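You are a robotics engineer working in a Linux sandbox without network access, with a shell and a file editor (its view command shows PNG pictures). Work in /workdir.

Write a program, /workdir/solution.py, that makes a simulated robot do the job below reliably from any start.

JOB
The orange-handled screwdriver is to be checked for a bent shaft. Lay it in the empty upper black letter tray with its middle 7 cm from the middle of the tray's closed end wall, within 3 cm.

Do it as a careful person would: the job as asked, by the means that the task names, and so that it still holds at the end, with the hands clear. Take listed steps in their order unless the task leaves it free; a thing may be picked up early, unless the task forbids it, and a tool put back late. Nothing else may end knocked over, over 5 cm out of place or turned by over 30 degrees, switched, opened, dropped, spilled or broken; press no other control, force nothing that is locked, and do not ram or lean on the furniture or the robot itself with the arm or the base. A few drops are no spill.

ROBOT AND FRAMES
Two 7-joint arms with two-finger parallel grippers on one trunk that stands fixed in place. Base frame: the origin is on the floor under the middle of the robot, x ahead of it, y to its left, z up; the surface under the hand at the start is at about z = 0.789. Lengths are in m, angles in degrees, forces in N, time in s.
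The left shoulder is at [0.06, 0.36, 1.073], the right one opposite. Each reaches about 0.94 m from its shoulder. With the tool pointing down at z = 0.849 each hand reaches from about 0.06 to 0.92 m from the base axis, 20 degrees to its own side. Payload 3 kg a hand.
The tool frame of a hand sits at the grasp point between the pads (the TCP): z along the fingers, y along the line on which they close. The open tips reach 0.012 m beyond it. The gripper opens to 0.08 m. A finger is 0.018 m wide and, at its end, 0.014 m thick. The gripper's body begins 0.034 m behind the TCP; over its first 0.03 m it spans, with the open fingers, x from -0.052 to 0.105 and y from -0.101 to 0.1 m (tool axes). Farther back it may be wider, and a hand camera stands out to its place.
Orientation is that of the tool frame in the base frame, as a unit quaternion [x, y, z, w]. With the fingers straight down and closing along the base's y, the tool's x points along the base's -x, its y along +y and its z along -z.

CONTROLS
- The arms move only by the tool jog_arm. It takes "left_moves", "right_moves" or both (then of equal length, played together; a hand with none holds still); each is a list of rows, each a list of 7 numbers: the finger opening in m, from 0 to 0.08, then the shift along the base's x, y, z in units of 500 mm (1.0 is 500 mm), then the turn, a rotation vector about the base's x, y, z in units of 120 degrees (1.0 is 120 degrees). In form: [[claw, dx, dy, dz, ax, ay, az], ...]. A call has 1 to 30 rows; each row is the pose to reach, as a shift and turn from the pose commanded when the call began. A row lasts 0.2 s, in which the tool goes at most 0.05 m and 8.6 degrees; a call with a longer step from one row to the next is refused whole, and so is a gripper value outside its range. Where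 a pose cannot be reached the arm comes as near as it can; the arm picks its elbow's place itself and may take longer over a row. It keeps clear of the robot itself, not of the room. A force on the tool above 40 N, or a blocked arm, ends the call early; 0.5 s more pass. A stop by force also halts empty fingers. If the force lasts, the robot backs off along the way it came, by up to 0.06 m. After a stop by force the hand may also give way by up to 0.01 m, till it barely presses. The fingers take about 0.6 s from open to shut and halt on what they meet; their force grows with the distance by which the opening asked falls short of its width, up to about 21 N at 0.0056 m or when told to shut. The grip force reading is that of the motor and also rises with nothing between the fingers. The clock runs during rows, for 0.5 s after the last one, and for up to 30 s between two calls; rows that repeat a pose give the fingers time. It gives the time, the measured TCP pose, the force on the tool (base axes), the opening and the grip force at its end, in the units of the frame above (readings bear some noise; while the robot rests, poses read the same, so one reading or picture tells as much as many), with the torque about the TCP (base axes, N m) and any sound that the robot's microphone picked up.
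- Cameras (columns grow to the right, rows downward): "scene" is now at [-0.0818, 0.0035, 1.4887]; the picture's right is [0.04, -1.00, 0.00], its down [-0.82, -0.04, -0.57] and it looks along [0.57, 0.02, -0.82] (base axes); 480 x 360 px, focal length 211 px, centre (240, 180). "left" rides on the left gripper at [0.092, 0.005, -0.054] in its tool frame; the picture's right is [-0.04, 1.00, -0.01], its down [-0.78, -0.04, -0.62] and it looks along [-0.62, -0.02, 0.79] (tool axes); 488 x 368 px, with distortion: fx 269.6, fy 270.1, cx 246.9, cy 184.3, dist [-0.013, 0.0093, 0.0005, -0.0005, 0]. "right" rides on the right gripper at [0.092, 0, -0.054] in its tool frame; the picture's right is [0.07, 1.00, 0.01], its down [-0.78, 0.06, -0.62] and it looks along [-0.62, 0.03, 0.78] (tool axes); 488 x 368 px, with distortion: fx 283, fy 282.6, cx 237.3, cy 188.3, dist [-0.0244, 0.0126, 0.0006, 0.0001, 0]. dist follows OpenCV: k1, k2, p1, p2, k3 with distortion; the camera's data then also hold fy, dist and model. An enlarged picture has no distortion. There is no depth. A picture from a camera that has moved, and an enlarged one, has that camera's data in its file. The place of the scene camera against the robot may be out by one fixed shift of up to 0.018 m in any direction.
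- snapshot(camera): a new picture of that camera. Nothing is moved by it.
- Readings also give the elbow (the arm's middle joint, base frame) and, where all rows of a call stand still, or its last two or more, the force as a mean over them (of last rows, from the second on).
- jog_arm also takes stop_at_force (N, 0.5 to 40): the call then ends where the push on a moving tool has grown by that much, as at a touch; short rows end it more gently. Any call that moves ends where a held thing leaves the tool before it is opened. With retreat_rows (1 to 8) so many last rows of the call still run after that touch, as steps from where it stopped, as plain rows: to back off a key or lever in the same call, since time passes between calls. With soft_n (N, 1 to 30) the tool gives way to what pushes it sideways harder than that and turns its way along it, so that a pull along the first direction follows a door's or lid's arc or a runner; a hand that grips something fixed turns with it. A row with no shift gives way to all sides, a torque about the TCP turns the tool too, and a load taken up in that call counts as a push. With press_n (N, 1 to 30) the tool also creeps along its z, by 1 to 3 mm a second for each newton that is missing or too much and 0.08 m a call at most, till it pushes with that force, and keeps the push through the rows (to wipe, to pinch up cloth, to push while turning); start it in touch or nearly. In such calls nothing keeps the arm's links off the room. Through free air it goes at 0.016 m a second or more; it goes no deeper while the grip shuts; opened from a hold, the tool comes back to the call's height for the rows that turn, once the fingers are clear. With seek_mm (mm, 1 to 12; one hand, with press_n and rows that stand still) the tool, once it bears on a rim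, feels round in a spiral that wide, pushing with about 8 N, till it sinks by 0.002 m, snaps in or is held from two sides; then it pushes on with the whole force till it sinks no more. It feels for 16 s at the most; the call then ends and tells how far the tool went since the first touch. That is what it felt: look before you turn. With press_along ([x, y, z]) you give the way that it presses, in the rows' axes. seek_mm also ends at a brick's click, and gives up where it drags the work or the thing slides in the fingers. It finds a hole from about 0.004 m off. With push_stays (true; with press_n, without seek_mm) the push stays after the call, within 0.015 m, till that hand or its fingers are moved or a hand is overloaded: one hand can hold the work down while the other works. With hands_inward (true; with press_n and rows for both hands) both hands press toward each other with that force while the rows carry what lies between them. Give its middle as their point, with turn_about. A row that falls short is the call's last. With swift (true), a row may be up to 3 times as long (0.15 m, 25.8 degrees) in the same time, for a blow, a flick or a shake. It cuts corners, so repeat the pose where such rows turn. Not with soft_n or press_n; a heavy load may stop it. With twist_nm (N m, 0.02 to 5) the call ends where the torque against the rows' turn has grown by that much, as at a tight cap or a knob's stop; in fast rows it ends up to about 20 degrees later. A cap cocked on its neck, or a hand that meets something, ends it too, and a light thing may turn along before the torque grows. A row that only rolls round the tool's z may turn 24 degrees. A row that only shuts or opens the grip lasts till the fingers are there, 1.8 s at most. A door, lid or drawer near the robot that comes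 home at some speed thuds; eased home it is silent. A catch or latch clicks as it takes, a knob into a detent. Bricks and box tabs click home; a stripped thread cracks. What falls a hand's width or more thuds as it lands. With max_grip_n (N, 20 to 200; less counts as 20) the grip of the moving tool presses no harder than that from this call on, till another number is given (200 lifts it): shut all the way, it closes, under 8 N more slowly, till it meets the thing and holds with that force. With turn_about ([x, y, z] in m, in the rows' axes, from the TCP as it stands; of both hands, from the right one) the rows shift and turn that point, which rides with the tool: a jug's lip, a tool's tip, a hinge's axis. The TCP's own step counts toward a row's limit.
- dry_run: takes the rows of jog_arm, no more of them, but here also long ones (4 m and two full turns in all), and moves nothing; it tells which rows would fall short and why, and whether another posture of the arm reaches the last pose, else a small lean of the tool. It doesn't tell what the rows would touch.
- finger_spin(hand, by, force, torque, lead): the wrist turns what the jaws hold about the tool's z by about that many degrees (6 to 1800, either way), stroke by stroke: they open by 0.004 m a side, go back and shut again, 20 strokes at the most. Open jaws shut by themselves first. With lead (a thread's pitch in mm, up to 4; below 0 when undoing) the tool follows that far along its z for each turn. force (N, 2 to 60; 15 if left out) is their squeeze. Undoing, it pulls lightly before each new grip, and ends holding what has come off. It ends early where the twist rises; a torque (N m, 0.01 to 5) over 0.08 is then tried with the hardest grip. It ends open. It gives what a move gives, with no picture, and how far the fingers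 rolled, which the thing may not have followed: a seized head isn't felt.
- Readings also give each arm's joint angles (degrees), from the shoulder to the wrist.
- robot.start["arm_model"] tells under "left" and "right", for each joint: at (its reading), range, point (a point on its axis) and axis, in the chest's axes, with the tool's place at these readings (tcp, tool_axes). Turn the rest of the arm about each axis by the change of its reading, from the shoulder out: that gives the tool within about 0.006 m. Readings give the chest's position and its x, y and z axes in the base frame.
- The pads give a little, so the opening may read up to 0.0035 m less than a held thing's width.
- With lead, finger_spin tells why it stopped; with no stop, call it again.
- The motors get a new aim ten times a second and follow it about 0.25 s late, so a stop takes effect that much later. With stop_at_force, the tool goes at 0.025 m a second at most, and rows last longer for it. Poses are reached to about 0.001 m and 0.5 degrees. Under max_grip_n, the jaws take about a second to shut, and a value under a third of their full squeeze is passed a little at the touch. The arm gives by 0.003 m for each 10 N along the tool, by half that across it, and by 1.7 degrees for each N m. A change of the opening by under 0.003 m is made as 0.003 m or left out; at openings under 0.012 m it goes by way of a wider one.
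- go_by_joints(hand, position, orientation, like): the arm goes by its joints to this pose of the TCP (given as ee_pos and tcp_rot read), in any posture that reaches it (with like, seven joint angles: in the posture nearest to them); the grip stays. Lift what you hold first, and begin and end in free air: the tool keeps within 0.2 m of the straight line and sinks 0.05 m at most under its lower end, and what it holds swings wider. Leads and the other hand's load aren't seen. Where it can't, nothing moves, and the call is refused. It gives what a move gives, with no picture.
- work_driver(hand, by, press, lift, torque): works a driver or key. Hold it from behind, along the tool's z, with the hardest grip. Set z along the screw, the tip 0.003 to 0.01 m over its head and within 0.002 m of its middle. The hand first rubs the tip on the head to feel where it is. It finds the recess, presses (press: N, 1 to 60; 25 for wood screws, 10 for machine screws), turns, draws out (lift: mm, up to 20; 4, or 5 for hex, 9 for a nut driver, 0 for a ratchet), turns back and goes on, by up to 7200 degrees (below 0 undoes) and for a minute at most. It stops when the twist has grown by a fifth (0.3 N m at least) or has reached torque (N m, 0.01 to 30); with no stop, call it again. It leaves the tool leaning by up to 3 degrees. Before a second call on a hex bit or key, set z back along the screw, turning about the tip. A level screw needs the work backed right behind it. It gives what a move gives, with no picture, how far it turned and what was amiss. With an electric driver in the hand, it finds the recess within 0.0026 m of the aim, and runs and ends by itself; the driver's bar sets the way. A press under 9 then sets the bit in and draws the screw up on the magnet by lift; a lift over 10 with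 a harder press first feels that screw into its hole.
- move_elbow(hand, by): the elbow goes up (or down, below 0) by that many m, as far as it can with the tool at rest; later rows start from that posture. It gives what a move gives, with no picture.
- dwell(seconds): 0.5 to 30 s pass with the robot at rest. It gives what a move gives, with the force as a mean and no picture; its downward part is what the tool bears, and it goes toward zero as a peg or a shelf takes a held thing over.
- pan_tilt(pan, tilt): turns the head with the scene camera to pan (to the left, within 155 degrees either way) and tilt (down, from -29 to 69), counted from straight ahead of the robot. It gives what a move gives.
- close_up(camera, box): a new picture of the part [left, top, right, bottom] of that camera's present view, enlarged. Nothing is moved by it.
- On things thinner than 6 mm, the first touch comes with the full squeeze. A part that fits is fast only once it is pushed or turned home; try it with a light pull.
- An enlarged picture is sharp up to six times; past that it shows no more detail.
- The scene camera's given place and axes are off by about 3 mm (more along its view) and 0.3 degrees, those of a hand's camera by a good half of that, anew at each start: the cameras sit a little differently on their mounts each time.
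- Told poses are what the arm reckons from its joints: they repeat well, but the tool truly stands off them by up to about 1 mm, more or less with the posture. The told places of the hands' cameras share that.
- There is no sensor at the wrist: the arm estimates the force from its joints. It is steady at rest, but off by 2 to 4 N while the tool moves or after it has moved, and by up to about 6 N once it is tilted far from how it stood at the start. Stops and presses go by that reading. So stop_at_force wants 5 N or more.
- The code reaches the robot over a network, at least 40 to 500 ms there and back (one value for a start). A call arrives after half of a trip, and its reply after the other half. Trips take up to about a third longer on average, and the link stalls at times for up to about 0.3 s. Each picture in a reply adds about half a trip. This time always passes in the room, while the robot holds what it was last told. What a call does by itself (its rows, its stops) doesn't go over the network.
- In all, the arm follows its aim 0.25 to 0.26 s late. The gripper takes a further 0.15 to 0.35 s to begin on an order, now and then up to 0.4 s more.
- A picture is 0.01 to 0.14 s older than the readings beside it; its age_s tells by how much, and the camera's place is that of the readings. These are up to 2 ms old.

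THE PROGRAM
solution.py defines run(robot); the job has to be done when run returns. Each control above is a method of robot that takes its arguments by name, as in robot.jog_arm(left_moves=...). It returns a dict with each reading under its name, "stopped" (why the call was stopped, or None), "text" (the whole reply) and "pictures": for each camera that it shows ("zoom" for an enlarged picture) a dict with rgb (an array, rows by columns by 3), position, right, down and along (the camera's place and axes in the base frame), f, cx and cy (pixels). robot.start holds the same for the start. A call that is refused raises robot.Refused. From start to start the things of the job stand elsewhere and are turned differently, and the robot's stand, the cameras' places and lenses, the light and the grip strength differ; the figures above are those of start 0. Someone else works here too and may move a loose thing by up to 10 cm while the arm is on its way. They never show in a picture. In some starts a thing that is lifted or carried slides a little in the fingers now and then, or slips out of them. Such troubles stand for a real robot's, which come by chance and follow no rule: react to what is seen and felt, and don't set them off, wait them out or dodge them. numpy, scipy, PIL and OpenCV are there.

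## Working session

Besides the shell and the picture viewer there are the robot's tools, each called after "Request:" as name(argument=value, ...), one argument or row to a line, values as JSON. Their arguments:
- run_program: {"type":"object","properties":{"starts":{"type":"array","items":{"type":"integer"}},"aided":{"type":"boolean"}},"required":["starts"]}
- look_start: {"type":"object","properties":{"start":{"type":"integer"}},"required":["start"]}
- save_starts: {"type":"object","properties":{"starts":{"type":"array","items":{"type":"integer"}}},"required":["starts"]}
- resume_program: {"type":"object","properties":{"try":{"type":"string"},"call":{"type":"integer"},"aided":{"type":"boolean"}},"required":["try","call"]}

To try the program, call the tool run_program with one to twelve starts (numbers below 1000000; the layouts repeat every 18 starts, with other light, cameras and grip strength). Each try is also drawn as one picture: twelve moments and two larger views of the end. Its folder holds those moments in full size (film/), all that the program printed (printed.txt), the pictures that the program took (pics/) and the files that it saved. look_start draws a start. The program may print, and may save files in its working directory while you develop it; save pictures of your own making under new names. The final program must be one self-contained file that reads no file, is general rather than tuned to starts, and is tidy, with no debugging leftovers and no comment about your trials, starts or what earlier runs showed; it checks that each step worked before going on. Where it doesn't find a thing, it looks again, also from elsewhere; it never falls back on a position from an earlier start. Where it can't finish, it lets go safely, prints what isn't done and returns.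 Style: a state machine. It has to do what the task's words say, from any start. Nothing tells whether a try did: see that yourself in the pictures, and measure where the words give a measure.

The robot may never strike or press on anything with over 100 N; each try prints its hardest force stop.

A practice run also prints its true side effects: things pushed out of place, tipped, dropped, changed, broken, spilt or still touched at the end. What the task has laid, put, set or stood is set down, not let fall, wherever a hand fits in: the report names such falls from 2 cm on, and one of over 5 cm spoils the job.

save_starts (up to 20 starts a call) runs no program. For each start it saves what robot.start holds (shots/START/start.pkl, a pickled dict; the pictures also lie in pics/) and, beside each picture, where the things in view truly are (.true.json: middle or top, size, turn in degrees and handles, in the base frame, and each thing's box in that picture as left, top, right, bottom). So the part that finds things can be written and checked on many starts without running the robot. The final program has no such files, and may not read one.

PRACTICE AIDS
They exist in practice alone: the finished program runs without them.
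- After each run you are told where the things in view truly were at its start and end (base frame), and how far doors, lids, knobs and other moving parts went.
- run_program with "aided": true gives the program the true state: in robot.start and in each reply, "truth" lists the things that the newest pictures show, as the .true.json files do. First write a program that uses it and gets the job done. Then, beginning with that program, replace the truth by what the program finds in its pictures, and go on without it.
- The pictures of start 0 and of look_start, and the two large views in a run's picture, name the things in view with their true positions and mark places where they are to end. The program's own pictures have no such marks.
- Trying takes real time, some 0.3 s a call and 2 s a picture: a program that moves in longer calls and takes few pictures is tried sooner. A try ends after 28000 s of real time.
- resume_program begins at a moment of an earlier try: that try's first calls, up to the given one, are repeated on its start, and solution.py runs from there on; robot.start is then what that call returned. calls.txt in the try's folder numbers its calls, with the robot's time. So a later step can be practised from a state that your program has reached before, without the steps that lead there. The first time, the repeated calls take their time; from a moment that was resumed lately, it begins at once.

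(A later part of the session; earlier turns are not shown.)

```bash
cd /workdir/dev && cat p3_vision.py
```

```text
# ---------------------------------------------------------------- vision

HAND_CAMERA_SPREAD = [0.0018, 0.0018, 0.0028, 0.003, 0.003, 0.003]
CAMERA_SPREAD = {"scene": [0.012] * 3 + [0.005] * 3, "left": HAND_CAMERA_SPREAD, "right": HAND_CAMERA_SPREAD}
Fit = namedtuple("Fit", "thing share errors")


def camera_of(picture):
    axes = Rotation.from_matrix(np.c_[picture["right"], picture["down"], picture["along"]])
    return Pose(np.array(picture["position"], float), axes.as_matrix())


class View:
    """An undistorted picture with its camera; solids (convex point sets) hide parts of it."""

    def __init__(self, name, picture, solids):
        self.name = name
        self.camera = self.told_camera = camera_of(picture)
        self.f = picture["f"]
        self.centre = np.array([picture["cx"], picture["cy"]]) - 0.5
        self.rgb = cv2.GaussianBlur(np.asarray(picture["rgb"], np.float32), (0, 0), 0.8)
        self.light = np.log(self.rgb.max(-1) + 12)
        self.warmth = self.rgb[..., 0] - self.rgb[..., 2]
        self.free = 1 - cv2.dilate(self.shadow(solids), np.ones((15, 15), np.uint8))

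    def past(self, trays, point):
        """The view without the parts in which the trays' walls stand in front of that point."""
        view, hiding = copy.copy(self), []
        for plate in map(trays.at, trays.plates()):
            normal = np.cross(plate[1] - plate[0], plate[2] - plate[0])
            if (normal @ (point - plate[0])) * (normal @ (self.camera.p - plate[0])) < 0:
                hiding.append(plate)
        view.free = self.free * (1 - cv2.dilate(self.shadow(hiding), np.ones((7, 7), np.uint8)))
        return view

    def corrected(self, errors):
        """The view with its camera shifted and turned by its entry in errors."""
        if self.name not in errors:
            return self
        view, error = copy.copy(self), errors[self.name]
        view.camera = self.told_camera @ Pose(error[:3], Rotation.from_rotvec(error[3:]).as_matrix())
        return view

    def project(self, points):
        own = self.camera.to_own(points)
        return self.centre + self.f * own[..., :2] / np.maximum(own[..., 2:], 0.01)

    def on_level(self, pixels, z):
        """Where the rays through these pixels meet a level plane."""
        rays = np.c_[(pixels - self.centre) / self.f, np.ones(len(pixels))] @ self.camera.R.T
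        return self.camera.p + rays * (z - self.camera.p[2]) / np.minimum(rays[:, 2:], -0.01)

    def pixels_per_metre(self, points):
        return self.f / np.maximum(self.camera.to_own(points)[..., 2], 0.03)

    def shadow(self, solids):
        mask = np.zeros(self.rgb.shape[:2], np.float32)
        for solid in solids:
            ahead = solid[self.camera.to_own(solid)[:, 2] > 0.01]
            if len(ahead) > 2:
                hull = cv2.convexHull(np.round(self.project(ahead) * 8).astype(np.int32))
                cv2.fillConvexPoly(mask, hull, 1, shift=3)
        return mask

    @staticmethod
    def sample(image, pixels):
        """The image's values at these pixels; 0 outside it."""
        if image.ndim == 3:
            return np.stack([View.sample(channel, pixels) for channel in np.moveaxis(image, -1, 0)], -1)
        return ndimage.map_coordinates(image, [pixels[..., 1], pixels[..., 0]], order=1)


def ramp(values, zero, one):
    return np.clip((values - zero) / (one - zero), 0, 1)


def outline(thing, view):
    """The thing's visible outline: its points in proportions, their pixels and outward normals."""
    points, directions = thing.contour(view.camera.p)
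    pixels = view.project(thing.at(points))
    normals = unit(view.project(thing.at(points + 1e-4 * directions)) - pixels)[:, ::-1] * [1, -1]
    mask = view.shadow(thing.at(plate) for plate in thing.plates())
    ahead, behind = (sum(view.sample(mask, pixels + way * k * normals) for k in (1, 2)) for way in (1, -1))
    normals[ahead > behind] *= -1
    seen = (view.sample(mask, pixels + 2 * normals) < 0.2) & (view.sample(view.free, pixels) > 0.99)
    return points[seen], pixels[seen], normals[seen]


def has_band_colour(driver, view, stations, pixels):
    """Whether the pixels are orange or dull, as the handle is at these stations."""
    colours = DriverSamples(view, driver.handle[None], driver.R[:, :1].T, driver.length).bands()
    cap, grip, collar = (colour[0, 0] - colour[0, 2] for colour in colours)
    warm = (view.sample(view.warmth, pixels) - grip) / max(cap - grip, collar - grip, 30)
    orange = (stations < -0.44) | ((stations > -0.08) & (stations < 0.012))
    dull = (stations > -0.39) & (stations < -0.15)
    return ~(orange & (warm < 0.2)) & ~(dull & (warm > 0.6))


def match_edges(thing, view, reach):
    """Seeks an edge within reach (m) of each outline point. Gives points, normals, edge pixels and outline size."""
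    points, pixels, normals = outline(thing, view)
    if not len(points):
        return points, normals, pixels, 0
    span = np.maximum(reach * view.pixels_per_metre(thing.at(points)), 2.5)[:, None]
    steps = np.arange(-int(span.max()) - 2, int(span.max()) + 2.1, 0.5)
    probes = pixels[:, None] + steps[:, None] * normals[:, None]
    rise = np.gradient(view.sample(view.rgb, probes), 0.5, axis=1)
    allowed = (abs(steps) <= span) & (ndimage.minimum_filter1d(view.sample(view.free, probes), 9, axis=1) > 0.99)
    if isinstance(thing, Trays):
        strength = np.maximum(rise.mean(-1), 0)
    else:
        strength = np.sqrt((rise ** 2).mean(-1))
        allowed &= has_band_colour(thing, view, points[:, :1], probes - 2.5 * normals[:, None])
    strength = ndimage.gaussian_filter1d(strength, 1.2, axis=1)
    peaks = strength * (strength == ndimage.maximum_filter1d(strength, 3, axis=1)) * allowed
    best = (peaks * np.exp(-(steps / span) ** 2)).argmax(1)
    found = np.flatnonzero(peaks[np.arange(len(best)), best] > 2.5)
    before, top, after = (strength[found, best[found] + k] for k in (-1, 0, 1))
    offset = steps[best[found]] + 0.25 * (after - before) / (2 * top - before - after + 1e-6)
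    return points[found], normals[found], pixels[found] + offset[:, None] * normals[found], len(points)


def fit_outline(guess, views, spread, reaches, calibrate=False):
    """Fits a thing's outline to the edges in the views.

    spread tells how far each change of Thing.varied is expected to go (0 holds it). Gives the thing, the share
    of its outline that lies on an edge and, with calibrate, the errors in the cameras' told poses.
    """
    names = sorted({view.name for view in views}) if calibrate else []
    spread = np.concatenate([spread] + [CAMERA_SPREAD[name] for name in names])
    loose = np.flatnonzero(spread)

    def unpack(x):
        change = np.zeros(len(spread))
        change[loose] = x * spread[loose]
        return guess.varied(change), dict(zip(names, change[7:].reshape(-1, 6)))

    def misses(x):
        thing, errors = unpack(x)
        parts = []
        for view, (points, normals, edges, _) in zip(views, matches):
            off = ((view.corrected(errors).project(thing.at(points)) - edges) * normals).sum(1)
            parts.append(off / np.hypot(0.6, 0.0007 * view.pixels_per_metre(guess.at(points))))
        return np.concatenate(parts)

    def residuals(x, soft):
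        miss = misses(x)
        return np.r_[0.4 * soft * np.sign(miss) * np.sqrt(np.log1p((miss / soft) ** 2)), x]

    x, thing, errors = np.zeros(len(loose)), guess, {}
    for reach in reaches:
        matches = [match_edges(thing, view.corrected(errors), reach) for view in views]
        x = optimize.least_squares(residuals, x, args=(max(1.0, reach / 0.004),), max_nfev=8).x
        thing, errors = unpack(x)
    return Fit(thing, (abs(misses(x)) < 2.5).sum() / max(30, sum(match[3] for match in matches)), errors)


def spot_trays(view, desk_z):
    """The trays as one picture shows them if the desk is at desk_z, or None."""
    along, across = np.linspace(-0.33, 0.42, 6), np.linspace(-0.28, 0.28, 5)
    inside = ([(x, y, Trays.RIM) for x in along for y in (-0.32, 0, 0.32)]
              + [(x, y, z) for y in across for x, z in ((0.44, Trays.RIM), (-0.44, Trays.FLOOR))])
    around = [(x, y) for x in along for y in (-0.43, 0.43)] + [(x, y) for y in across for x in (-0.56, 0.58)]
    places = np.mgrid[0.3:1.0:0.015, -0.6:0.6:0.015].reshape(2, -1).T
    places = np.c_[places, np.full(len(places), desk_z)]
    dark = (ndimage.maximum_filter(view.light, 9) < np.percentile(view.light, 35)).astype(float)
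    places = places[view.sample(dark, view.project(places + 0.09 * UP)) > 0.5]
    if not len(places):
        return None
    guesses = []
    for yaw, length in itertools.product(range(-32, 33, 8), (0.27, 0.3, 0.33, 0.36)):
        model = Trays(np.zeros(3), turn("z", yaw), length)

        def light(points):
            return view.sample(view.light, view.project(places[:, None] + model.at(points)))

        within = light(inside)
        beyond = np.maximum(*(light([(x, y, z) for x, y in around]) for z in (0, Trays.RIM)))
        score = np.where(within.min(1) > 0, beyond.mean(1) - 1.5 * within.mean(1), -np.inf)
        guesses.append((score.max(), model.shifted(places[score.argmax()])))
    guesses.sort(key=lambda guess: -guess[0])
    fits = [fit_outline(guess, [view], [0.03, 0.03, 0, 0, 0, 0.2, 0.1], (0.025, 0.012, 0.006))
            for _, guess in guesses[:4]]
    trays, share, _ = max(fits, key=lambda fit: fit.share)
    return trays if share > 0.55 else None


def measure_trays(rough, views):
    """Settles the trays' distance from the first view's camera, and all else, by the other views."""
    eye = views[0].camera.p
    spread = [0.03, 0.03, 0.03, 0, 0, 0.1, 0.06]
    guesses = [Trays(eye + k * (rough.p - eye), rough.R, k * rough.length) for k in np.arange(0.86, 1.15, 0.035)]
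    fits = [fit_outline(guess, views, spread, (0.03, 0.018, 0.01, 0.005), calibrate=True) for guess in guesses]
    return max(fits, key=lambda fit: fit.share)


class DriverSamples:
    """What a view shows on and beside the screwdriver, for many supposed handle places and axes at once."""
    BANDS = ((-0.475, -0.45), (-0.37, -0.3, -0.23, -0.17), (-0.07, -0.04, -0.01))

    def __init__(self, view, handles, axes, length):
        self.view, self.handles, self.length = view, handles, length
        sides = unit(np.cross(view.camera.p - handles, axes))
        self.frames = np.stack([axes, sides, np.cross(axes, sides)], 1)

    def pixels(self, points):
        """The pixels of points given in proportions: along, aside and toward the camera."""
        offsets = (np.asarray(points) - [Driver.GRIP, 0, 0]) * self.length
        return self.view.project(self.handles[:, None] + offsets @ self.frames)

    def around(self, stations, degrees, gap=0.0):
        radii = np.interp(stations, *Driver.PROFILE.T) + gap
        return self.pixels([(x, r * np.sin(a), r * np.cos(a))
                            for x, r in zip(stations, radii) for a in np.radians(degrees)])

    def promising(self):
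        """A quick first test: both ends warmer than the grip."""
        pixels = self.around((-0.47, Driver.GRIP, Driver.COLLAR), [0])
        cap, grip, collar = self.view.sample(self.view.warmth, pixels).T
        return np.minimum(cap, collar) > np.maximum(grip + 20, 35)

    def bands(self):
        """The colours of the cap, the grip and the collar."""
        return [np.median(self.view.sample(self.view.rgb, self.around(band, (-45, -15, 15, 45))), 1)
                for band in self.BANDS]

    def handle_likeness(self):
        """0 to 1: two orange ends with an even, darker grip between them, set off from what lies beside."""
        view = self.view
        cap, grip, collar = colours = self.bands()
        fitting = []
        for red, green, blue in (cap.T, collar.T):
            hue = (green - blue) / np.maximum(red - blue, 1)
            fitting += [ramp(red / (grip.max(1) + 5), 1.1, 1.5), ramp(hue, -0.05, 0.12), ramp(hue, 0.85, 0.65),
                        ramp((red - blue - grip[:, 0] + grip[:, 2]) / (red + 10), 0.05, 0.22)]
        span = np.maximum((cap + collar) / 2 - grip, [1, -255, -255])
        even, set_off = [], []
        for band, colour in zip(self.BANDS, colours):
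            on = view.sample(view.rgb, self.around(band, (-55, -20, 20, 55)))
            strayed = abs(((on - colour[:, None]) * span[:, None]).sum(-1)) / (span ** 2).sum(-1, keepdims=True)
            even.append(ramp(strayed, 0.7, 0.25).mean(1))
            sides = []
            for side in (-90, 90):
                pixels = self.around(band, [side], 0.028)
                contrast = np.linalg.norm(np.log((view.sample(view.rgb, pixels) + 20) / (colour[:, None] + 20)), axis=-1)
                sides.append(np.where(view.sample(view.free, pixels) > 0.5, ramp(contrast, 0.1, 0.6), 0.5).mean(1))
            set_off.append(np.minimum(*sides))
        return np.min(fitting, 0) * np.mean(even, 0) * np.mean(set_off, 0)

    def shaft_likeness(self):
        """0 to 1: a thin line that runs on from the collar; hidden parts count a little."""
        offsets = (-0.04, 0.04, -0.009, 0, 0.009)
        pixels = self.pixels([(x, y, 0) for x in np.linspace(0.1, 0.46, 9) for y in offsets]).reshape(-1, 9, 5, 2)
        tones = np.log(self.view.sample(self.view.rgb, pixels) + 20)
        left, right, on = tones[:, :, :1], tones[:, :, 1:2], tones[:, :, 2:]
        contrast = np.minimum(np.linalg.norm(on - left, axis=-1), np.linalg.norm(on - right, axis=-1)).mean(-1)
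        seen = self.view.sample(self.view.free, pixels).min(-1) > 0.5
        return np.where(seen, ramp(contrast, 0.1, 0.5), 0.3).mean(1)

    def likeness(self):
        return self.handle_likeness() * (0.5 + 0.5 * self.shaft_likeness())


def likeness(driver, view):
    return DriverSamples(view, driver.handle[None], driver.R[:, :1].T, driver.length).likeness()[0]


def pairs(first, second):
    """Every row of the first array with every row of the second."""
    return np.repeat(first, len(second), 0), np.tile(second, (len(first), 1))


def spot_driver(view, trays):
    """The screwdriver as one picture shows it, supposing that it rests on the desk or in the tray, or None."""
    places = trays.to_base(np.mgrid[-0.33:0.45:0.006, -0.7:0.45:0.006, 0.015:0.016].reshape(3, -1).T)
    places[trays.covers(places), 2] += trays.floor_z - trays.desk_z
    pixels = view.project(places)
    behind = (view.sample(view.shadow(map(trays.at, trays.plates())), pixels) > 0.5) & ~trays.covers(places)
    places = places[(view.sample(view.free, pixels) > 0.5) & ~behind & (view.sample(view.warmth, pixels) < 70)]
    guesses = []
    for yaw, length in itertools.product(range(0, 360, 10), (0.18, 0.215)):
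        axes = np.tile(Driver.axis(yaw), (len(places), 1))
        kept = DriverSamples(view, places, axes, length).promising()
        if kept.any():
            scores = DriverSamples(view, places[kept], axes[kept], length).handle_likeness()
            guesses += [(scores[i], places[kept][i], yaw, length) for i in np.argsort(-scores)[:8]]
    found, tried = [], []
    for score, place, yaw, length in sorted(guesses, key=lambda guess: -guess[0]):
        if score < 0.15 or len(tried) == 4:
            break
        if all(np.linalg.norm(place - other) > 0.025 for other in tried):
            tried.append(place)
            found += [sharpen_guess(view, place, yaw + flip, length) for flip in (0, 180)]
    best = None
    for score, guess in sorted(found, key=lambda guess: -guess[0])[:2]:
        fit = fit_outline(guess, [view.past(trays, guess.handle)], [0.01, 0.01, 0, 0, 0, 0.1, 0.08], (0.007, 0.004, 0.003))
        DEBUG.append((round(score, 2), round(likeness(fit.thing, view), 2), round(fit.share, 2), fit.thing))
        if score > 0.35 and fit.share > 0.45 and (not best or score * fit.share > best[0]):
            best = (score * fit.share, fit.thing)


def sharpen_guess(view, place, yaw, length):
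    """The likest resting screwdriver near a rough guess, with its likeness."""
    shifts = np.mgrid[-0.006:0.007:0.003, -0.004:0.005:0.002, 0:1].reshape(3, -1).T @ turn("z", yaw).T
    handles, axes = pairs(place + shifts, [Driver.axis(yaw + by) for by in np.arange(-12, 13, 1.5)])
    found = []
    for size in length * np.array([0.9, 1, 1.1]):
        scores = DriverSamples(view, handles, axes, size).likeness()
        found.append((scores.max(), Driver.along(handles[scores.argmax()], axes[scores.argmax()], size)))
    return max(found, key=lambda guess: guess[0])

DEBUG = []
```

```bash
cd /workdir/dev && cat p4_arm.py p5_plan.py
```

```text
# ---------------------------------------------------------------- the arms

FULLY_OPEN = 0.08
SIDE = {"left": 1, "right": -1}
HAND_BODY = np.vstack([
    box_skin((-0.02, -0.102, -0.066), (0.02, 0.102, -0.034), 0.008),
    box_skin((-0.031, -0.102, -0.115), (0.031, 0.102, -0.066), 0.014),
    box_skin((-0.052, -0.017, -0.08), (-0.03, 0.017, -0.042), 0.01),
    box_skin((-0.045, -0.09, -0.16), (0.045, 0.045, -0.115), 0.02),
    box_skin((-0.013, -0.015, -0.013), (0.013, 0.015, 0.013), 0.008) @ turn("y", -38).T + [0.093, 0, -0.064]])
FINGER = np.vstack([box_skin((-0.009, 0, -0.005), (0.009, 0.014, 0.012), 0.006),
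                    box_skin((-0.0105, 0.012, -0.034), (0.0105, 0.026, -0.014), 0.008)])


def finger_points(opening):
    finger = FINGER + [0, opening / 2, 0]
    return np.vstack([finger, finger * [1, -1, 1]])


class Blocked(Exception):
    """A move through what should be free air did not arrive."""


class Arm:
    """One arm, moved along straight lines with the wrist kept within its range."""

    def __init__(self, robot, name):
        self.robot, self.name = robot, name
        self.reading = robot.start
        self.aim = self.pose
        self.opening = FULLY_OPEN
        self.shoulder = np.array([0.06, 0.36 * SIDE[name], 1.073])

    @property
    def pose(self):
        return Pose(np.array(self.reading[self.name + "_ee_pos"]),
                    Rotation.from_quat(self.reading[self.name + "_tcp_rot"]).as_matrix())

    @property
    def width(self):
        return self.reading[self.name + "_grip_width"]

    def yaw_and_lean(self, R):
        """Splits an orientation into a turn about the vertical, within the wrist's range, and a lean."""
        lean = unit(np.cross(-UP, R[:, 2])) * np.arccos(np.clip(-R[2, 2], -1, 1))
        yaw = heading(-Rotation.from_rotvec(-lean).apply(R[:, 0]))
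        middle = -85 * SIDE[self.name]
        return (yaw - middle + 180) % 360 - 180 + middle, lean

    def strain(self, tool):
        """0 for a comfortable tool pose, 1 at the end of the elbow's or the wrist's range."""
        z = tool.R[:, 2]
        out = tool.p - 0.207 * z - self.shoulder
        stretch = np.linalg.norm(out - 0.088 * unit(out - z * (out @ z)))
        twist = abs(self.yaw_and_lean(tool.R)[0] - heading(out) + 45 * SIDE[self.name])
        return max(0, (stretch - 0.69) / 0.022, (0.33 - stretch) / 0.05, (twist - 150) / 25)

    def rows(self, poses):
        turns = [Rotation.from_matrix(pose.R @ self.aim.R.T).as_rotvec(degrees=True) for pose in poses]
        return [np.r_[self.opening, (pose.p - self.aim.p) / 0.5, by / 120].tolist() for pose, by in zip(poses, turns)]

    def line(self, start, end, step, degrees):
        (yaw0, lean0), (yaw1, lean1) = self.yaw_and_lean(start.R), self.yaw_and_lean(end.R)
        angle = abs(yaw1 - yaw0) + np.degrees(np.linalg.norm(lean1 - lean0))
        count = int(max(np.linalg.norm(end.p - start.p) / step, angle / degrees)) + 1
        return [Pose(start.p + t * (end.p - start.p),
                     Rotation.from_rotvec(lean0 + t * (lean1 - lean0)).as_matrix()
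                     @ turn("z", yaw0 + t * (yaw1 - yaw0)) @ FINGERS_DOWN)
                for t in np.arange(1, count + 1) / count]

    def reaches(self, *targets):
        """Asks the robot whether the arm can pass through these poses."""
        poses = [pose for a, b in zip((self.aim,) + targets, targets) for pose in self.line(a, b, 0.3, 60)]
        try:
            return "fall short" not in self.robot.dry_run(**{self.name + "_moves": self.rows(poses)})["text"]
        except self.robot.Refused:
            return False

    def play(self, poses, **options):
        """Goes through the poses; returns why the robot stopped early, or None."""
        for first in range(0, len(poses), 20):
            part = poses[first:first + 20]
            self.reading = self.robot.jog_arm(**{self.name + "_moves": self.rows(part)}, **options)
            off = self.pose.inverse() @ part[-1]
            short = np.linalg.norm(off.p) > 0.008 or Rotation.from_matrix(off.R).magnitude() > 0.06
            if self.reading["stopped"] or short:
                self.aim = self.pose
                return self.reading["stopped"] or "fell short"
            self.aim = part[-1]
        return None

    def move(self, *targets, step=0.035):
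        poses = [pose for a, b in zip((self.aim,) + targets, targets) for pose in self.line(a, b, step, 8)]
        stopped = self.play(poses)
        if stopped:
            raise Blocked(f"{self.name} arm: {stopped}")

    def feel(self, target, step=0.005, force=7):
        """Moves slowly and stops at a touch; returns whether it met something."""
        return self.play(self.line(self.aim, target, step, 3), stop_at_force=force) is not None

    def set_fingers(self, opening):
        self.opening = float(np.clip(opening, 0, FULLY_OPEN))
        self.play([self.aim] * 4)


# ---------------------------------------------------------------- planning

LEAST_ROOM = 0.007
AMPLE_ROOM = 0.013
FINGERTIP_ALLOWANCE = 0.011
GRIP_DEPTH = 0.005
RELEASE_PLAY = 0.012


@dataclass
class Plan:
    """How to take the screwdriver and where to lay it: the tool's poses and the screwdriver's."""
    arm: Arm
    opening: float
    pick: Pose
    place: Pose
    laid: Driver


def room_for_hand(tool, opening, trays, clutter=None):
    """The hand's least distance from the trays, the desk and the low things on the desk."""
    body, fingers = tool.to_base(HAND_BODY), tool.to_base(finger_points(opening))
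    points = np.vstack([body, fingers])
    room = min(trays.wall_distance(points), trays.ground_distance(body),
               trays.ground_distance(fingers) + FINGERTIP_ALLOWANCE)
    if clutter is not None:
        room = min(room, clutter.distance(points))
    return room


def grip_on(driver, station, reverse, pitch, roll):
    """The tool's pose with the pads on either side of the handle."""
    R = turn("x", roll) @ turn("y", pitch) @ turn("z", 180 * reverse) @ FINGERS_DOWN
    return driver @ Pose(np.array([station * driver.length, 0, 0]) - GRIP_DEPTH * R[:, 2], R)


def laid_in(trays, driver, back, aside, angle):
    """The screwdriver on the upper tray's floor, this far from the goal and turned from the tray's axis."""
    return Driver(trays.goal + trays.R @ [-back, aside, driver.radius], trays.R @ turn("z", angle), driver.length)


def lays(trays, driver, interim):
    """Ways to lie in the tray, each with its cost: aslant, as it fits neither along nor well across."""
    if interim:
        ways = itertools.product((0.08, 0.13), (-0.015, 0, 0.015), (35, 50, 65, -35, -50, -65))
    else:
        ways = itertools.product((0, 0.005, 0.01), (0,), (50, 55, 60, 65, -50, -55, -60, -65))
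    found = []
    for back, aside, angle in ways:
        laid = laid_in(trays, driver, back, aside, angle)
        room = trays.wall_distance(laid.skin())
        if room > LEAST_ROOM:
            found.append((tightness(room) + (0 if interim else 30 * back), laid, -8 * np.sign(angle)))
    return found


def tightness(room):
    """0 with ample room, 1 with the least that will do."""
    return max(0, (AMPLE_ROOM - room) / (AMPLE_ROOM - LEAST_ROOM))


def cheapest(options, rate):
    """The best of (cost, ...) options after adding the tightness that rate gives; None if all are too tight."""
    best = None
    for cost, *rest in sorted(options, key=lambda option: option[0]):
        if best and cost >= best[0]:
            break
        tight = tightness(rate(*rest))
        if tight <= 1 and (not best or cost + tight < best[0]):
            best = (cost + tight, *rest)
    return best


def plan_transfer(arms, trays, driver, clutter, interim=False):
    """The roomiest way for one hand to take the screwdriver and lay it in the tray, or None."""
    ways = lays(trays, driver, interim)
    thick = 2.15 * driver.radius
    pitches = (0, -10, 10, -20, 20, -30, 30, -40, 40) if interim else (0, 5, -5, 10, -10, 15, -15)
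    plans = []
    for arm, reverse, pitch, station in itertools.product(arms, (0, 1), pitches, (-0.25, -0.33)):
        picks = []
        for roll, play in itertools.product((0, 8, -8), (0.026, 0.012)):
            tool = grip_on(driver, station, reverse, pitch, roll)
            if arm.strain(tool) < 1:
                picks.append((0.5 * arm.strain(tool) + 0.02 * abs(roll) + 20 * (0.026 - play), tool, thick + play))
        pick = cheapest(picks, lambda tool, opening: room_for_hand(tool, opening, trays, clutter))
        if not pick:
            continue
        places = []
        for cost, laid, roll in ways:
            tool = grip_on(laid, station, reverse, pitch, roll)
            if arm.strain(tool) < 1:
                places.append((cost + 0.5 * arm.strain(tool), tool, laid))
        place = cheapest(places, lambda tool, laid: room_for_hand(tool, thick + RELEASE_PLAY, trays))
        if place:
            swing = abs(arm.yaw_and_lean(pick[1].R)[0] - arm.yaw_and_lean(place[1].R)[0])
            cost = (pick[0] + place[0] + 0.01 * abs(pitch) + 0.002 * swing + 0.15 * reverse
                    + 6 * abs(station + 0.25) + 0.5 * arms.index(arm))
            plans.append((cost, Plan(arm, pick[2], pick[1], place[1], place[2])))
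    high = trays.rim_z + 0.05
    for _, plan in sorted(plans, key=lambda option: option[0])[:12]:
        if plan.arm.reaches(plan.pick.at_height(high), plan.pick, plan.pick.at_height(high),
                            plan.place.at_height(high), plan.place):
            return plan
    return None


def plan_nudge(arms, trays, driver, clutter):
    """How to push the handle away from the trays' side with the fingertips: arm, opening, first and last pose."""
    handle = driver.to_base([-0.27 * driver.length, 0, 0])
    aside = trays.to_own(handle)[1]
    away = trays.R[:, 1] * np.sign(aside)
    travel = 0.128 - (abs(aside) - trays.HALF_WIDTH * trays.length)
    if trays.covers(handle) or travel < 0.005:
        return None
    surface = spatial.cKDTree(driver.skin())
    best = None
    for lean, height, (opening, finger), station in itertools.product(
            (0, 10, 18, 25, 32), (0.007, 0.013), ((0.02, 0), (0.08, 0.047), (0.08, -0.047)), (-0.27, -0.34, -0.2)):
        R = turn("z", heading(away)) @ turn("y", lean) @ turn("z", 180) @ FINGERS_DOWN
        touch = driver.to_base([station * driver.length, 0, 0]) - finger * R[:, 1]
        tool = Pose(touch, R)
        tool = tool.shifted(UP * (trays.p[2] + height - tool.to_base(finger_points(opening))[:, 2].min()))
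        tool = tool.shifted(-away * driver.radius)
        while surface.query(tool.to_base(np.vstack([HAND_BODY, finger_points(opening)])),
                            distance_upper_bound=0.01)[0].min() < 0.005:
            tool = tool.shifted(-away * 0.001)
        room = room_for_hand(tool, opening, trays, clutter)
        cost = tightness(room) + 0.02 * lean + 10 * height + 4 * abs(finger) + 4 * abs(station + 0.27)
        arm = min(arms, key=lambda arm: arm.strain(tool))
        if room > 0.003 and arm.strain(tool) < 1 and (not best or cost < best[0]):
            upright = turn("z", heading(away) + 180) @ FINGERS_DOWN
            end = Pose(touch + away * (travel - 1.07 * driver.radius - 0.009), upright)
            best = (cost, arm, opening, tool, end.at_height(trays.p[2] + height + 0.012))
            print('nudge', lean, height, opening, finger, station, round(room, 4))
    return best and best[1:]
```

```bash
cd /workdir/dev && cat proto.py quiet.py show.py tv.py t1.py
```

```text
import pickle, time
def camera_pose(robot, name, eye, target):
    c = robot.start['pictures'][name]
    tool = Pose(np.array(robot.start[name+'_ee_pos']), Rotation.from_quat(robot.start[name+'_tcp_rot']).as_matrix())
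    mount = tool.inverse() @ Pose(c['position'], Rotation.from_matrix(np.c_[c['right'], c['down'], c['along']]).as_matrix())
    along = unit(target - eye); right = unit(np.cross(UP, along))
    return Pose(eye, np.c_[right, np.cross(along, right), along]) @ mount.inverse()

class Spy:
    def __init__(s, r):
        s.r = r; s.start = r.start; s.Refused = r.Refused; s.T = {}; s.pics = []; s.tag = ''; s.last = r.start; s.prev={}; s.note(r.start, 'start')
    def note(s, rep, n):
        if 'clock' in rep: s.last = rep
        for t in rep.get('truth', []):
            s.T[t['name']] = t
            if t['name'] in ('cross screwdriver','upper letter tray','keyboard'):
                k = (t['centre'], t['yaw'], t['tilt'])
                if s.prev.get(t['name']) != k:
                    L=s.last; tool=Pose(np.array(L['right_ee_pos']), Rotation.from_quat(L['right_tcp_rot']).as_matrix())
                    print('  T', L['clock'], s.tag, n, t['name'][:11], *k, *( [(tool.to_own([t['centre'],t['handles'][0]])*1000).round().astype(int).tolist(), L['right_grip_width']] if 'handles' in t else []))
                s.prev[t['name']] = k
        if rep.get('stopped'): print('  STOP', s.tag, rep['stopped'], rep.get('right_force'))
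        for l in rep['text'].split('\n'):
            if 'sound' in l or 'hear' in l or 'thud' in l: print('  SND', l)
    def __getattr__(s, n):
        def f(**k):
            rep = getattr(s.r, n)(**k); s.note(rep, n)
            for c in rep['pictures'].values():
                s.pics.append(dict(c, tag=s.tag, camera=k.get('camera'), truth=dict(s.T), reading={a: b for a, b in s.last.items() if a not in ('pictures', 'truth', 'text','arm_model')}))
            return rep
        return f

def run(robot):
    robot = Spy(robot)
    try: job(robot)
    finally: pickle.dump(robot.pics, open('pics.pkl', 'wb'))

def job(robot):
    R, Lf = Arm(robot, 'right'), Arm(robot, 'left')
    def truth():
        a, b = robot.T['cross screwdriver'], robot.T['upper letter tray']
        return (Trays(np.array([*b['centre'][:2], b['foot_top_z'][0] - b['size'][2]]), turn('z', b['yaw']), b['size'][0]),
                Driver(np.array(a['centre']), turn('z', heading(np.array(a['centre'])-a['handles'][0])), a['size'][0]))
    def pic(tag, cam, P=None, w=None):
        robot.tag = tag
        if P is None: return robot.close_up(camera=cam, box=[0, 0, 480, 360] if cam == 'scene' else [0, 0, 488, 368])['pictures']['zoom']
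        d = P - sc['position']; z = d @ sc['along']; u = np.array([sc['cx'] + sc['f'] * (d @ sc['right']) / z, sc['cy'] + sc['f'] * (d @ sc['down']) / z]); w = w * sc['f'] / z
        robot.close_up(camera='scene', box=[int(u[0] - w), int(u[1] - .75 * w), int(u[0] + w), int(u[1] + .75 * w)])
    trays, drv = truth()
    robot.pan_tilt(pan=0, tilt=46)
    c = trays.p + 0.06 * UP
    Lf.move(camera_pose(robot, 'left', trays.to_base([-0.2, 0.33, 0.40]), c))
    R.move(camera_pose(robot, 'right', trays.to_base([-0.22, -0.42, 0.42]), c))
    sc = pic('wide', 'scene'); pic('area', 'scene', np.array([0.65, 0, 0.78]), 0.5); pic('stray', 'scene', c, 0.26); pic('ssd', 'scene', drv.p, 0.18)
    pic('l1', 'left'); pic('r1', 'right')
    R.move(camera_pose(robot, 'right', trays.to_base([0.12, -0.30, 0.40]), c)); pic('r2', 'right')
    for attempt in range(6):
        trays, drv = truth()
        t0 = time.process_time(); plan = plan_transfer([R], trays, drv, None); print('plan time', time.process_time() - t0)
        high = trays.rim_z + 0.05
        if not plan:
            n = plan_nudge([R], trays, drv, None)
            if not n:
                plan = plan_transfer([R], trays, drv, None, True)
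                print('interim', plan is not None)
                if not plan: return
            else:
                _, op, a, b = n; robot.tag = 'nudge'
                pre = a.shifted(-0.05 * a.R[:, 2]); R.opening = op
                R.move(pre.at_height(high)); pic('nudge0', 'right')
                if np.linalg.norm(truth()[1].p - drv.p) > 0.003: continue
                R.move(pre); R.feel(a); pic('nudge1', 'scene', drv.p, 0.18); R.feel(b, 0.004, 12); R.move(R.aim.at_height(high)); pic('nudge2', 'right'); robot.dwell(seconds=1)
                continue
        g = drv.inverse() @ plan.pick; print('pick', g.p.round(3), g.R[:, 2].round(2), 'yaw %.0f -> %.0f' % (R.yaw_and_lean(plan.pick.R)[0], R.yaw_and_lean(plan.place.R)[0]), 'back %.3f' % np.linalg.norm((plan.laid.p - trays.goal)[:2]))
        R.opening = 0.08; robot.tag = 'go'
        R.move(plan.pick.at_height(high)); pic('hover', 'right')
        if np.linalg.norm(truth()[1].p - drv.p) > 0.003: continue
        R.move(plan.pick.shifted(0.05 * UP)); pic('low', 'right')
        if np.linalg.norm(truth()[1].p - drv.p) > 0.003: R.move(R.aim.at_height(high)); pic('area', 'scene', np.array([0.65, 0, 0.78]), 0.5); continue
        R.opening = plan.opening
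        R.feel(plan.pick); R.set_fingers(0); pic('gripped', 'right'); print('width', R.width, 2 * drv.radius)
        try:
            robot.tag = 'lift'; R.move(R.aim.at_height(high), step=0.02); pic('lifted', 'right')
            if R.width < 0.01: raise Blocked('empty')
            robot.tag = 'carry'; R.move(plan.place.at_height(high), step=0.025); pic('over', 'right'); pic('overl', 'left'); pic('overs', 'scene', trays.goal, 0.26)
            if R.width < 0.01: raise Blocked('empty')
        except Blocked as e:
            print(e); R.set_fingers(0.08); R.move(R.aim.at_height(high + 0.1)); pic('lost', 'right'); pic('lostl', 'left'); pic('area', 'scene', np.array([0.65, 0, 0.78]), 0.5); continue
        robot.tag = 'lower'
        if not R.feel(plan.place.shifted(0.006 * UP)): R.feel(plan.place.shifted(-0.004 * UP), 0.001, 6)
        print('dz', round(R.pose.p[2] - plan.place.p[2], 4), R.reading['right_force'])
        robot.tag = 'open'; R.set_fingers(2.15 * drv.radius + RELEASE_PLAY)
        robot.tag = 'up'; R.move(R.aim.shifted(-0.03 * R.aim.R[:, 2]), step=0.01); R.opening = 0.08; R.move(R.aim.at_height(high + 0.05)); pic('done', 'right'); pic('donel', 'left'); pic('dones', 'scene', trays.goal, 0.26)
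        robot.dwell(seconds=1)
        trays, drv = truth(); err = trays.R.T @ (drv.p - trays.goal); print('ERR', err.round(3))
        if np.linalg.norm(err[:2]) < 0.02: return

import builtins
_log = open('log.txt', 'w')
def print(*a, **k):
    builtins.print(*a, **k, file=_log, flush=True)
import pickle,cv2,numpy as np,sys
P=pickle.load(open(f'runs/{sys.argv[1]}/pics.pkl','rb'))
sel=sys.argv[2].split(',') if len(sys.argv)>2 else None
ims=[]
for i,p in enumerate(P):
    if sel is None or p['tag'] in sel or str(i) in sel:
        im=cv2.resize(p['rgb'][:,:,::-1],(400,300),interpolation=cv2.INTER_AREA); cv2.putText(im,f"{i} {p['tag']} {p['reading']['clock']}",(5,18),0,.6,(0,255,0),2); ims.append(im)
while len(ims)%3: ims.append(0*ims[0])
cv2.imwrite('dev/a.png',np.vstack([np.hstack(ims[i:i+3]) for i in range(0,len(ims),3)]))
import pickle,glob,sys,time,os
exec(''.join(open(f'/workdir/dev/{n}.py').read() for n in ('p1_base','p2_things','p3_vision')))
np.set_printoptions(suppress=True,linewidth=200,legacy='1.25')
def mk(p,err={}):
    r=p['reading'];sol=[]
    for h in('left','right'):
        t=Pose(np.array(r[h+'_ee_pos']),Rotation.from_quat(r[h+'_tcp_rot']).as_matrix())
        sol+=[t.to_base(x) for x in fingers(r[h+'_grip_width'])+(HAND_PARTS if h!=p['camera'] else HAND_PARTS[:1])]
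    return View(p['camera'],p,sol).corrected(err)
def tru(p):
    a,b=p['truth']['cross screwdriver'],p['truth']['upper letter tray']
    return (Trays(np.array([*b['centre'][:2], b['foot_top_z'][0] - b['size'][2]]), turn('z', b['yaw']), b['size'][0]),
            Driver(np.array(a['centre'])-.003*UP, turn('z', heading(np.array(a['centre'])-a['handles'][0]))@turn('y',3.5), a['size'][0]))
def err(a,b): return 'None' if a is None else '%s yaw %.1f L %.1f'%(((a.p-b.p)*1000).round(1),heading(b.R.T@a.R[:,0]),1000*(a.length-b.length))
def draw(v,*things):
    im=cv2.resize(v.rgb[:,:,::-1].astype('u1'),None,fx=1.3,fy=1.3)
    for t,c in zip(things,[(0,255,0),(255,0,255),(255,255,0)]):
        if t is not None:
            for u in outline(t,v)[1]: cv2.circle(im,tuple(((u+.5)*1.3).astype(int).tolist()),1,c,-1)
    return cv2.resize(im,(624,468))
def sheet(ims,n=3):
    while len(ims)%n: ims.append(0*ims[0])
    cv2.imwrite('/workdir/dev/a.png',np.vstack([np.hstack(ims[i:i+n]) for i in range(0,len(ims),n)]))
exec(open('/workdir/dev/tv.py').read())
bad=[];cnt={}
for d in sorted(glob.glob('runs/00[56]*/pics.pkl')):
    P=pickle.load(open(d,'rb')); g=lambda t:next((p for p in P if p['tag']==t),None)
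    T,D=tru(P[0]); vs=[mk(g(t)) for t in('area','l1','r1','r2') if g(t)]
    t,sh,s=fit_outline(T,vs,[.03,.03,.03,0,0,.1,.06],(.02,.01,.005),True)
    for i,p in enumerate(P):
        if p['tag'] in('area','ssd','r1','hover','low','done','donel','nudge0','nudge2') and i<(14 if 't14' in d or 't9' in d else 20):
            DEBUG.clear(); v=mk(p,s); t0=time.process_time(); x=spot_driver(v,t); t0=time.process_time()-t0; D=tru(p)[1]
            ok=x is not None and x.distance_to(D)<0.006
            if ok: cnt.setdefault(p['tag'],[]).append([*(D.to_own(x.p)[:2]*1000),heading(D.R.T@x.R[:,0]),1000*(x.length-D.length),*[y[:3] for y in DEBUG if y[3] is x][0],max([y[0] for y in DEBUG if y[3] is not x]),t0])
            else: print(d[9:-9],i,p['tag'],err(x,D),[y[:3] for y in DEBUG][:2]); bad.append(draw(v,x,D))
for k,v in cnt.items(): v=np.array(v); print(k,len(v),v.mean(0).round(2),v.std(0).round(2)[:4],v.min(0)[4:7].round(2),v.max(0)[7].round(2))
sheet([cv2.resize(b,(400,300)) for b in bad[:12]],4)
```

```bash
cd /workdir && nproc && time python3 dev/t1.py; ls shots runs; cat runs/006_start9/log.txt | head -60
```

```text
2
start1 7 nudge0 [-17.3   1.6  -0.5] yaw -2.5 L -43.4 [(0.41, 0.28, 0.59), (0.36, 0.26, 0.38)]
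start1 17 done [-3.6 -8.4 -0.9] yaw 0.3 L -15.8 [(0.86, 0.74, 0.81), (0.54, 0.44, 0.71)]
start0 8 low [-1.7  6.4 -1.5] yaw 1.3 L 7.5 [(0.6, 0.48, 0.88), (0.41, 0.21, 0.57)]
start0 9 area [-3.1 -6.6  1.7] yaw -4.0 L -4.1 [(0.48, 0.42, 0.82), (0.4, 0.38, 0.56)]
start0 17 done [-6.3  1.4  2.1] yaw -2.5 L -3.6 [(0.99, 0.98, 0.95), (0.67, 0.61, 0.59)]
start0 18 donel [-0.7  0.5  1.9] yaw -3.3 L -15.1 [(0.95, 0.97, 0.76), (0.5, 0.44, 0.82)]
start12 9 nudge2 [-33.2 -88.9   0.5] yaw -165.4 L -10.9 [(0.42, 0.28, 0.49), (0.38, 0.26, 0.53)]
start12 17 done [-2.8 -6.6  0.7] yaw -0.1 L -8.6 [(0.84, 0.85, 0.91), (0.45, 0.37, 0.61)]
start12 18 donel [ -3.  -14.1   1.1] yaw -2.5 L -22.0 [(0.84, 0.65, 0.78), (0.52, 0.42, 0.24)]
start14 5 r1 [-4.8 -0.1 -3.6] yaw -2.0 L 17.4 [(0.68, 0.55, 0.72), (0.43, 0.38, 0.58)]
start15 5 r1 [-2.2  0.7  2.1] yaw 0.1 L 12.4 [(0.59, 0.59, 0.84), (0.4, 0.16, 0.64)]
start15 7 nudge0 None [(0.35, 0.16, 0.26), (0.28, 0.1, 0.34)]
start15 17 done [-5.7 -3.5  1.8] yaw -0.5 L -12.8 [(0.84, 0.84, 0.83), (0.5, 0.46, 0.7)]
start16 1 area [-5.5  2.4 -3.3] yaw 0.1 L 2.2 [(0.4, 0.19, 0.92), (0.34, 0.11, 0.61)]
start16 3 ssd [-5.2  1.9 -3.3] yaw -0.4 L 3.2 [(0.61, 0.41, 0.89), (0.34, 0.3, 0.46)]
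start16 5 r1 [-1.6 -0.8 -3.6] yaw -0.3 L 12.0 [(0.41, 0.28, 0.82), (0.35, 0.25, 0.51)]
start17 1 area [-8.1  0.8 -1.6] yaw -0.9 L 20.0 [(0.43, 0.38, 0.64), (0.42, 0.37, 0.48)]
start17 3 ssd [-3.3  0.3 -1.8] yaw -0.5 L 10.8 [(0.65, 0.62, 0.85), (0.51, 0.46, 0.57)]
start17 5 r1 [-18.7  -6.   -0.5] yaw -3.1 L -43.8 [(0.51, 0.42, 0.6), (0.48, 0.28, 0.43)]
start2 3 ssd [-3.3 -2.9 -2.6] yaw -0.4 L 7.4 [(0.9, 0.88, 0.89), (0.59, 0.4, 0.59)]
start2 5 r1 None [(0.3, 0.27, 0.51), (0.3, 0.21, 0.07)]
start2 8 low None [(0.42, 0.21, 0.41), (0.38, 0.0, 0.24)]
start2 18 donel [ -4.3 -14.1  -1.9] yaw 1.0 L -16.5 [(0.94, 0.83, 0.72), (0.47, 0.37, 0.42)]
start3 3 ssd [-5.1 -3.2 -0.8] yaw 0.3 L -29.5 [(0.7, 0.62, 0.87), (0.54, 0.48, 0.55)]
start3 18 donel [-0.2  1.9 -0.6] yaw -2.1 L -19.1 [(0.91, 0.82, 0.81), (0.47, 0.21, 0.48)]
start8 1 area [-11.    7.   -0.1] yaw -1.9 L -29.4 [(0.46, 0.48, 0.59), (0.41, 0.08, 0.53)]
start8 8 low None [(0.44, 0.35, 0.21), (0.38, 0.3, 0.17)]
start8 15 donel [ 1.8  1.  -0.5] yaw -0.3 L -27.6 [(0.93, 0.64, 0.88), (0.51, 0.44, 0.76)]
start9 1 area [406.3 211.   -0.3] yaw 4.5 L -20.8 [(0.51, 0.29, 0.56), (0.5, 0.0, 0.34)]
start9 7 hover [-5.2 -1.5 -1.1] yaw -0.8 L 7.6 [(0.65, 0.66, 0.89), (0.49, 0.34, 0.8)]
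start9 9 area [360.5 252.8  -0.6] yaw 8.6 L -15.7 [(0.52, 0.37, 0.47), (0.51, 0.0, 0.33)]
area 10 [-1.34 -0.78 -0.38  2.49  0.55  0.48  0.89  0.45  1.05] [1.77 1.38 0.48 1.63] [0.45 0.33 0.83] 0.51
ssd 9 [-0.65 -0.44 -0.54  3.04  0.72  0.6   0.94  0.51  0.54] [1.54 1.07 0.39 1.01] [0.57 0.48 0.9 ] 0.67
r1 8 [-1.14 -1.22 -1.63  1.76  0.63  0.46  0.91  0.47  0.86] [2.67 1.06 0.85 4.81] [0.51 0.38 0.78] 0.58
nudge2 3 [-0.36  1.76  1.31 -0.61  0.71  0.58  0.96  0.47  0.48] [1.75 0.76 0.18 3.95] [0.61 0.47 0.95] 0.55
hover 13 [-1.27  0.08  0.15  0.86  0.7   0.6   0.98  0.45  0.54] [1.12 1.76 1.43 1.8 ] [0.6  0.46 0.93] 0.53
low 11 [-1.01  0.2   0.33  2.89  0.74  0.55  0.97  0.49  0.47] [1.12 1.91 1.54 1.99] [0.52 0.37 0.94] 0.63
donel 4 [-1.44 -0.78  0.37 -0.43  0.84  0.72  0.83  0.53  0.93] [0.57 0.47 0.54 0.61] [0.77 0.65 0.78] 0.73
nudge0 2 [-1.22 -1.03 -0.65  3.05  0.68  0.66  0.97  0.4   0.37] [1.17 0.19 0.23 0.68] [0.68 0.62 0.96] 0.41
done 5 [-0.83  0.73  0.27 -2.13  0.88  0.75  0.84  0.57  0.58] [2.5  0.83 1.09 6.29] [0.69 0.54 0.69] 0.64
runs:
003_start0
004_start0
005_start1
006_start0
006_start12
006_start14
006_start15
006_start16
006_start17
006_start2
006_start3
006_start6
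006_start7
006_start8
006_start9

shots:
0
1
10
1001
1002
1003
1004
1005
1006
1007
1008
1009
1010
1011
11
12
13
14
15
16
17
18
19
2
21
3
33
34
37
4
5
55
6
7
73
8
9
91
  T 0.0  start cross screw [0.557, -0.153, 0.719] 18.0 0 [[2, 71, 296], [54, 54, 296]] 0.0801
  T 0.0  start upper lette [0.619, 0.122, 0.787] 1.0 0
  T 0.0  start keyboard [0.614, -0.459, 0.716] -75.0 0
plan time 0.336706246
pick [-0.049  0.     0.005] [-0.09 -0.   -1.  ] yaw 18 -> 56 back 0.000
  T 17.4 hover jog_arm cross screw [0.603, -0.194, 0.719] 16.0 22 [[-84, -52, 48], [-29, -50, 53]] 0.0801
plan time 0.3458894899999999
pick [-0.049  0.     0.005] [-0.09 -0.   -1.  ] yaw 16 -> 56 back 0.000
width 0.0317 0.029944000000000002
  T 30.7 lift jog_arm cross screw [0.603, -0.194, 0.861] 16.0 22 [[-50, 0, 1], [6, 0, 6]] 0.0317
  T 30.7 lifted close_up cross screw [0.603, -0.194, 0.86] 16.0 22 [[-50, 0, 2], [6, 0, 6]] 0.0317
  STOP lower stopped in row 11 (right hand): the force on the tool changed by as much as was asked; the commanded pose now lies on the row's line, as far along as the tool got [-0.2, 0.1, -0.2]
dz -0.0002 [-0.2, 0.1, -0.2]
ERR [-0.095 -0.316  0.097]
plan time 0.326167275
pick [-0.049  0.     0.005] [-0.09  0.   -1.  ] yaw 17 -> 56 back 0.000
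  T 52.9 go jog_arm cross screw [0.694, 0.122, 0.777] 57.0 22 [[-236, 276, 70], [-195, 241, 74]] 0.0796
  T 52.9 go jog_arm upper lette [0.619, 0.123, 0.787] 1.0 0
plan time 0.24925739199999986
pick [-0.049  0.001  0.005] [-0.09 -0.14 -0.99] yaw 56 -> 56 back 0.000
width 0.0323 0.029944000000000002
  STOP lower stopped in row 11 (right hand): the force on the tool changed by as much as was asked; the commanded pose now lies on the row's line, as far along as the tool got [-0.5, 0.6, -0.8]
dz -0.0009 [-0.5, 0.6, -0.8]
ERR [ 0.002 -0.002  0.014]
real	1m7.558s
user	1m10.464s
sys	0m0.208s
```

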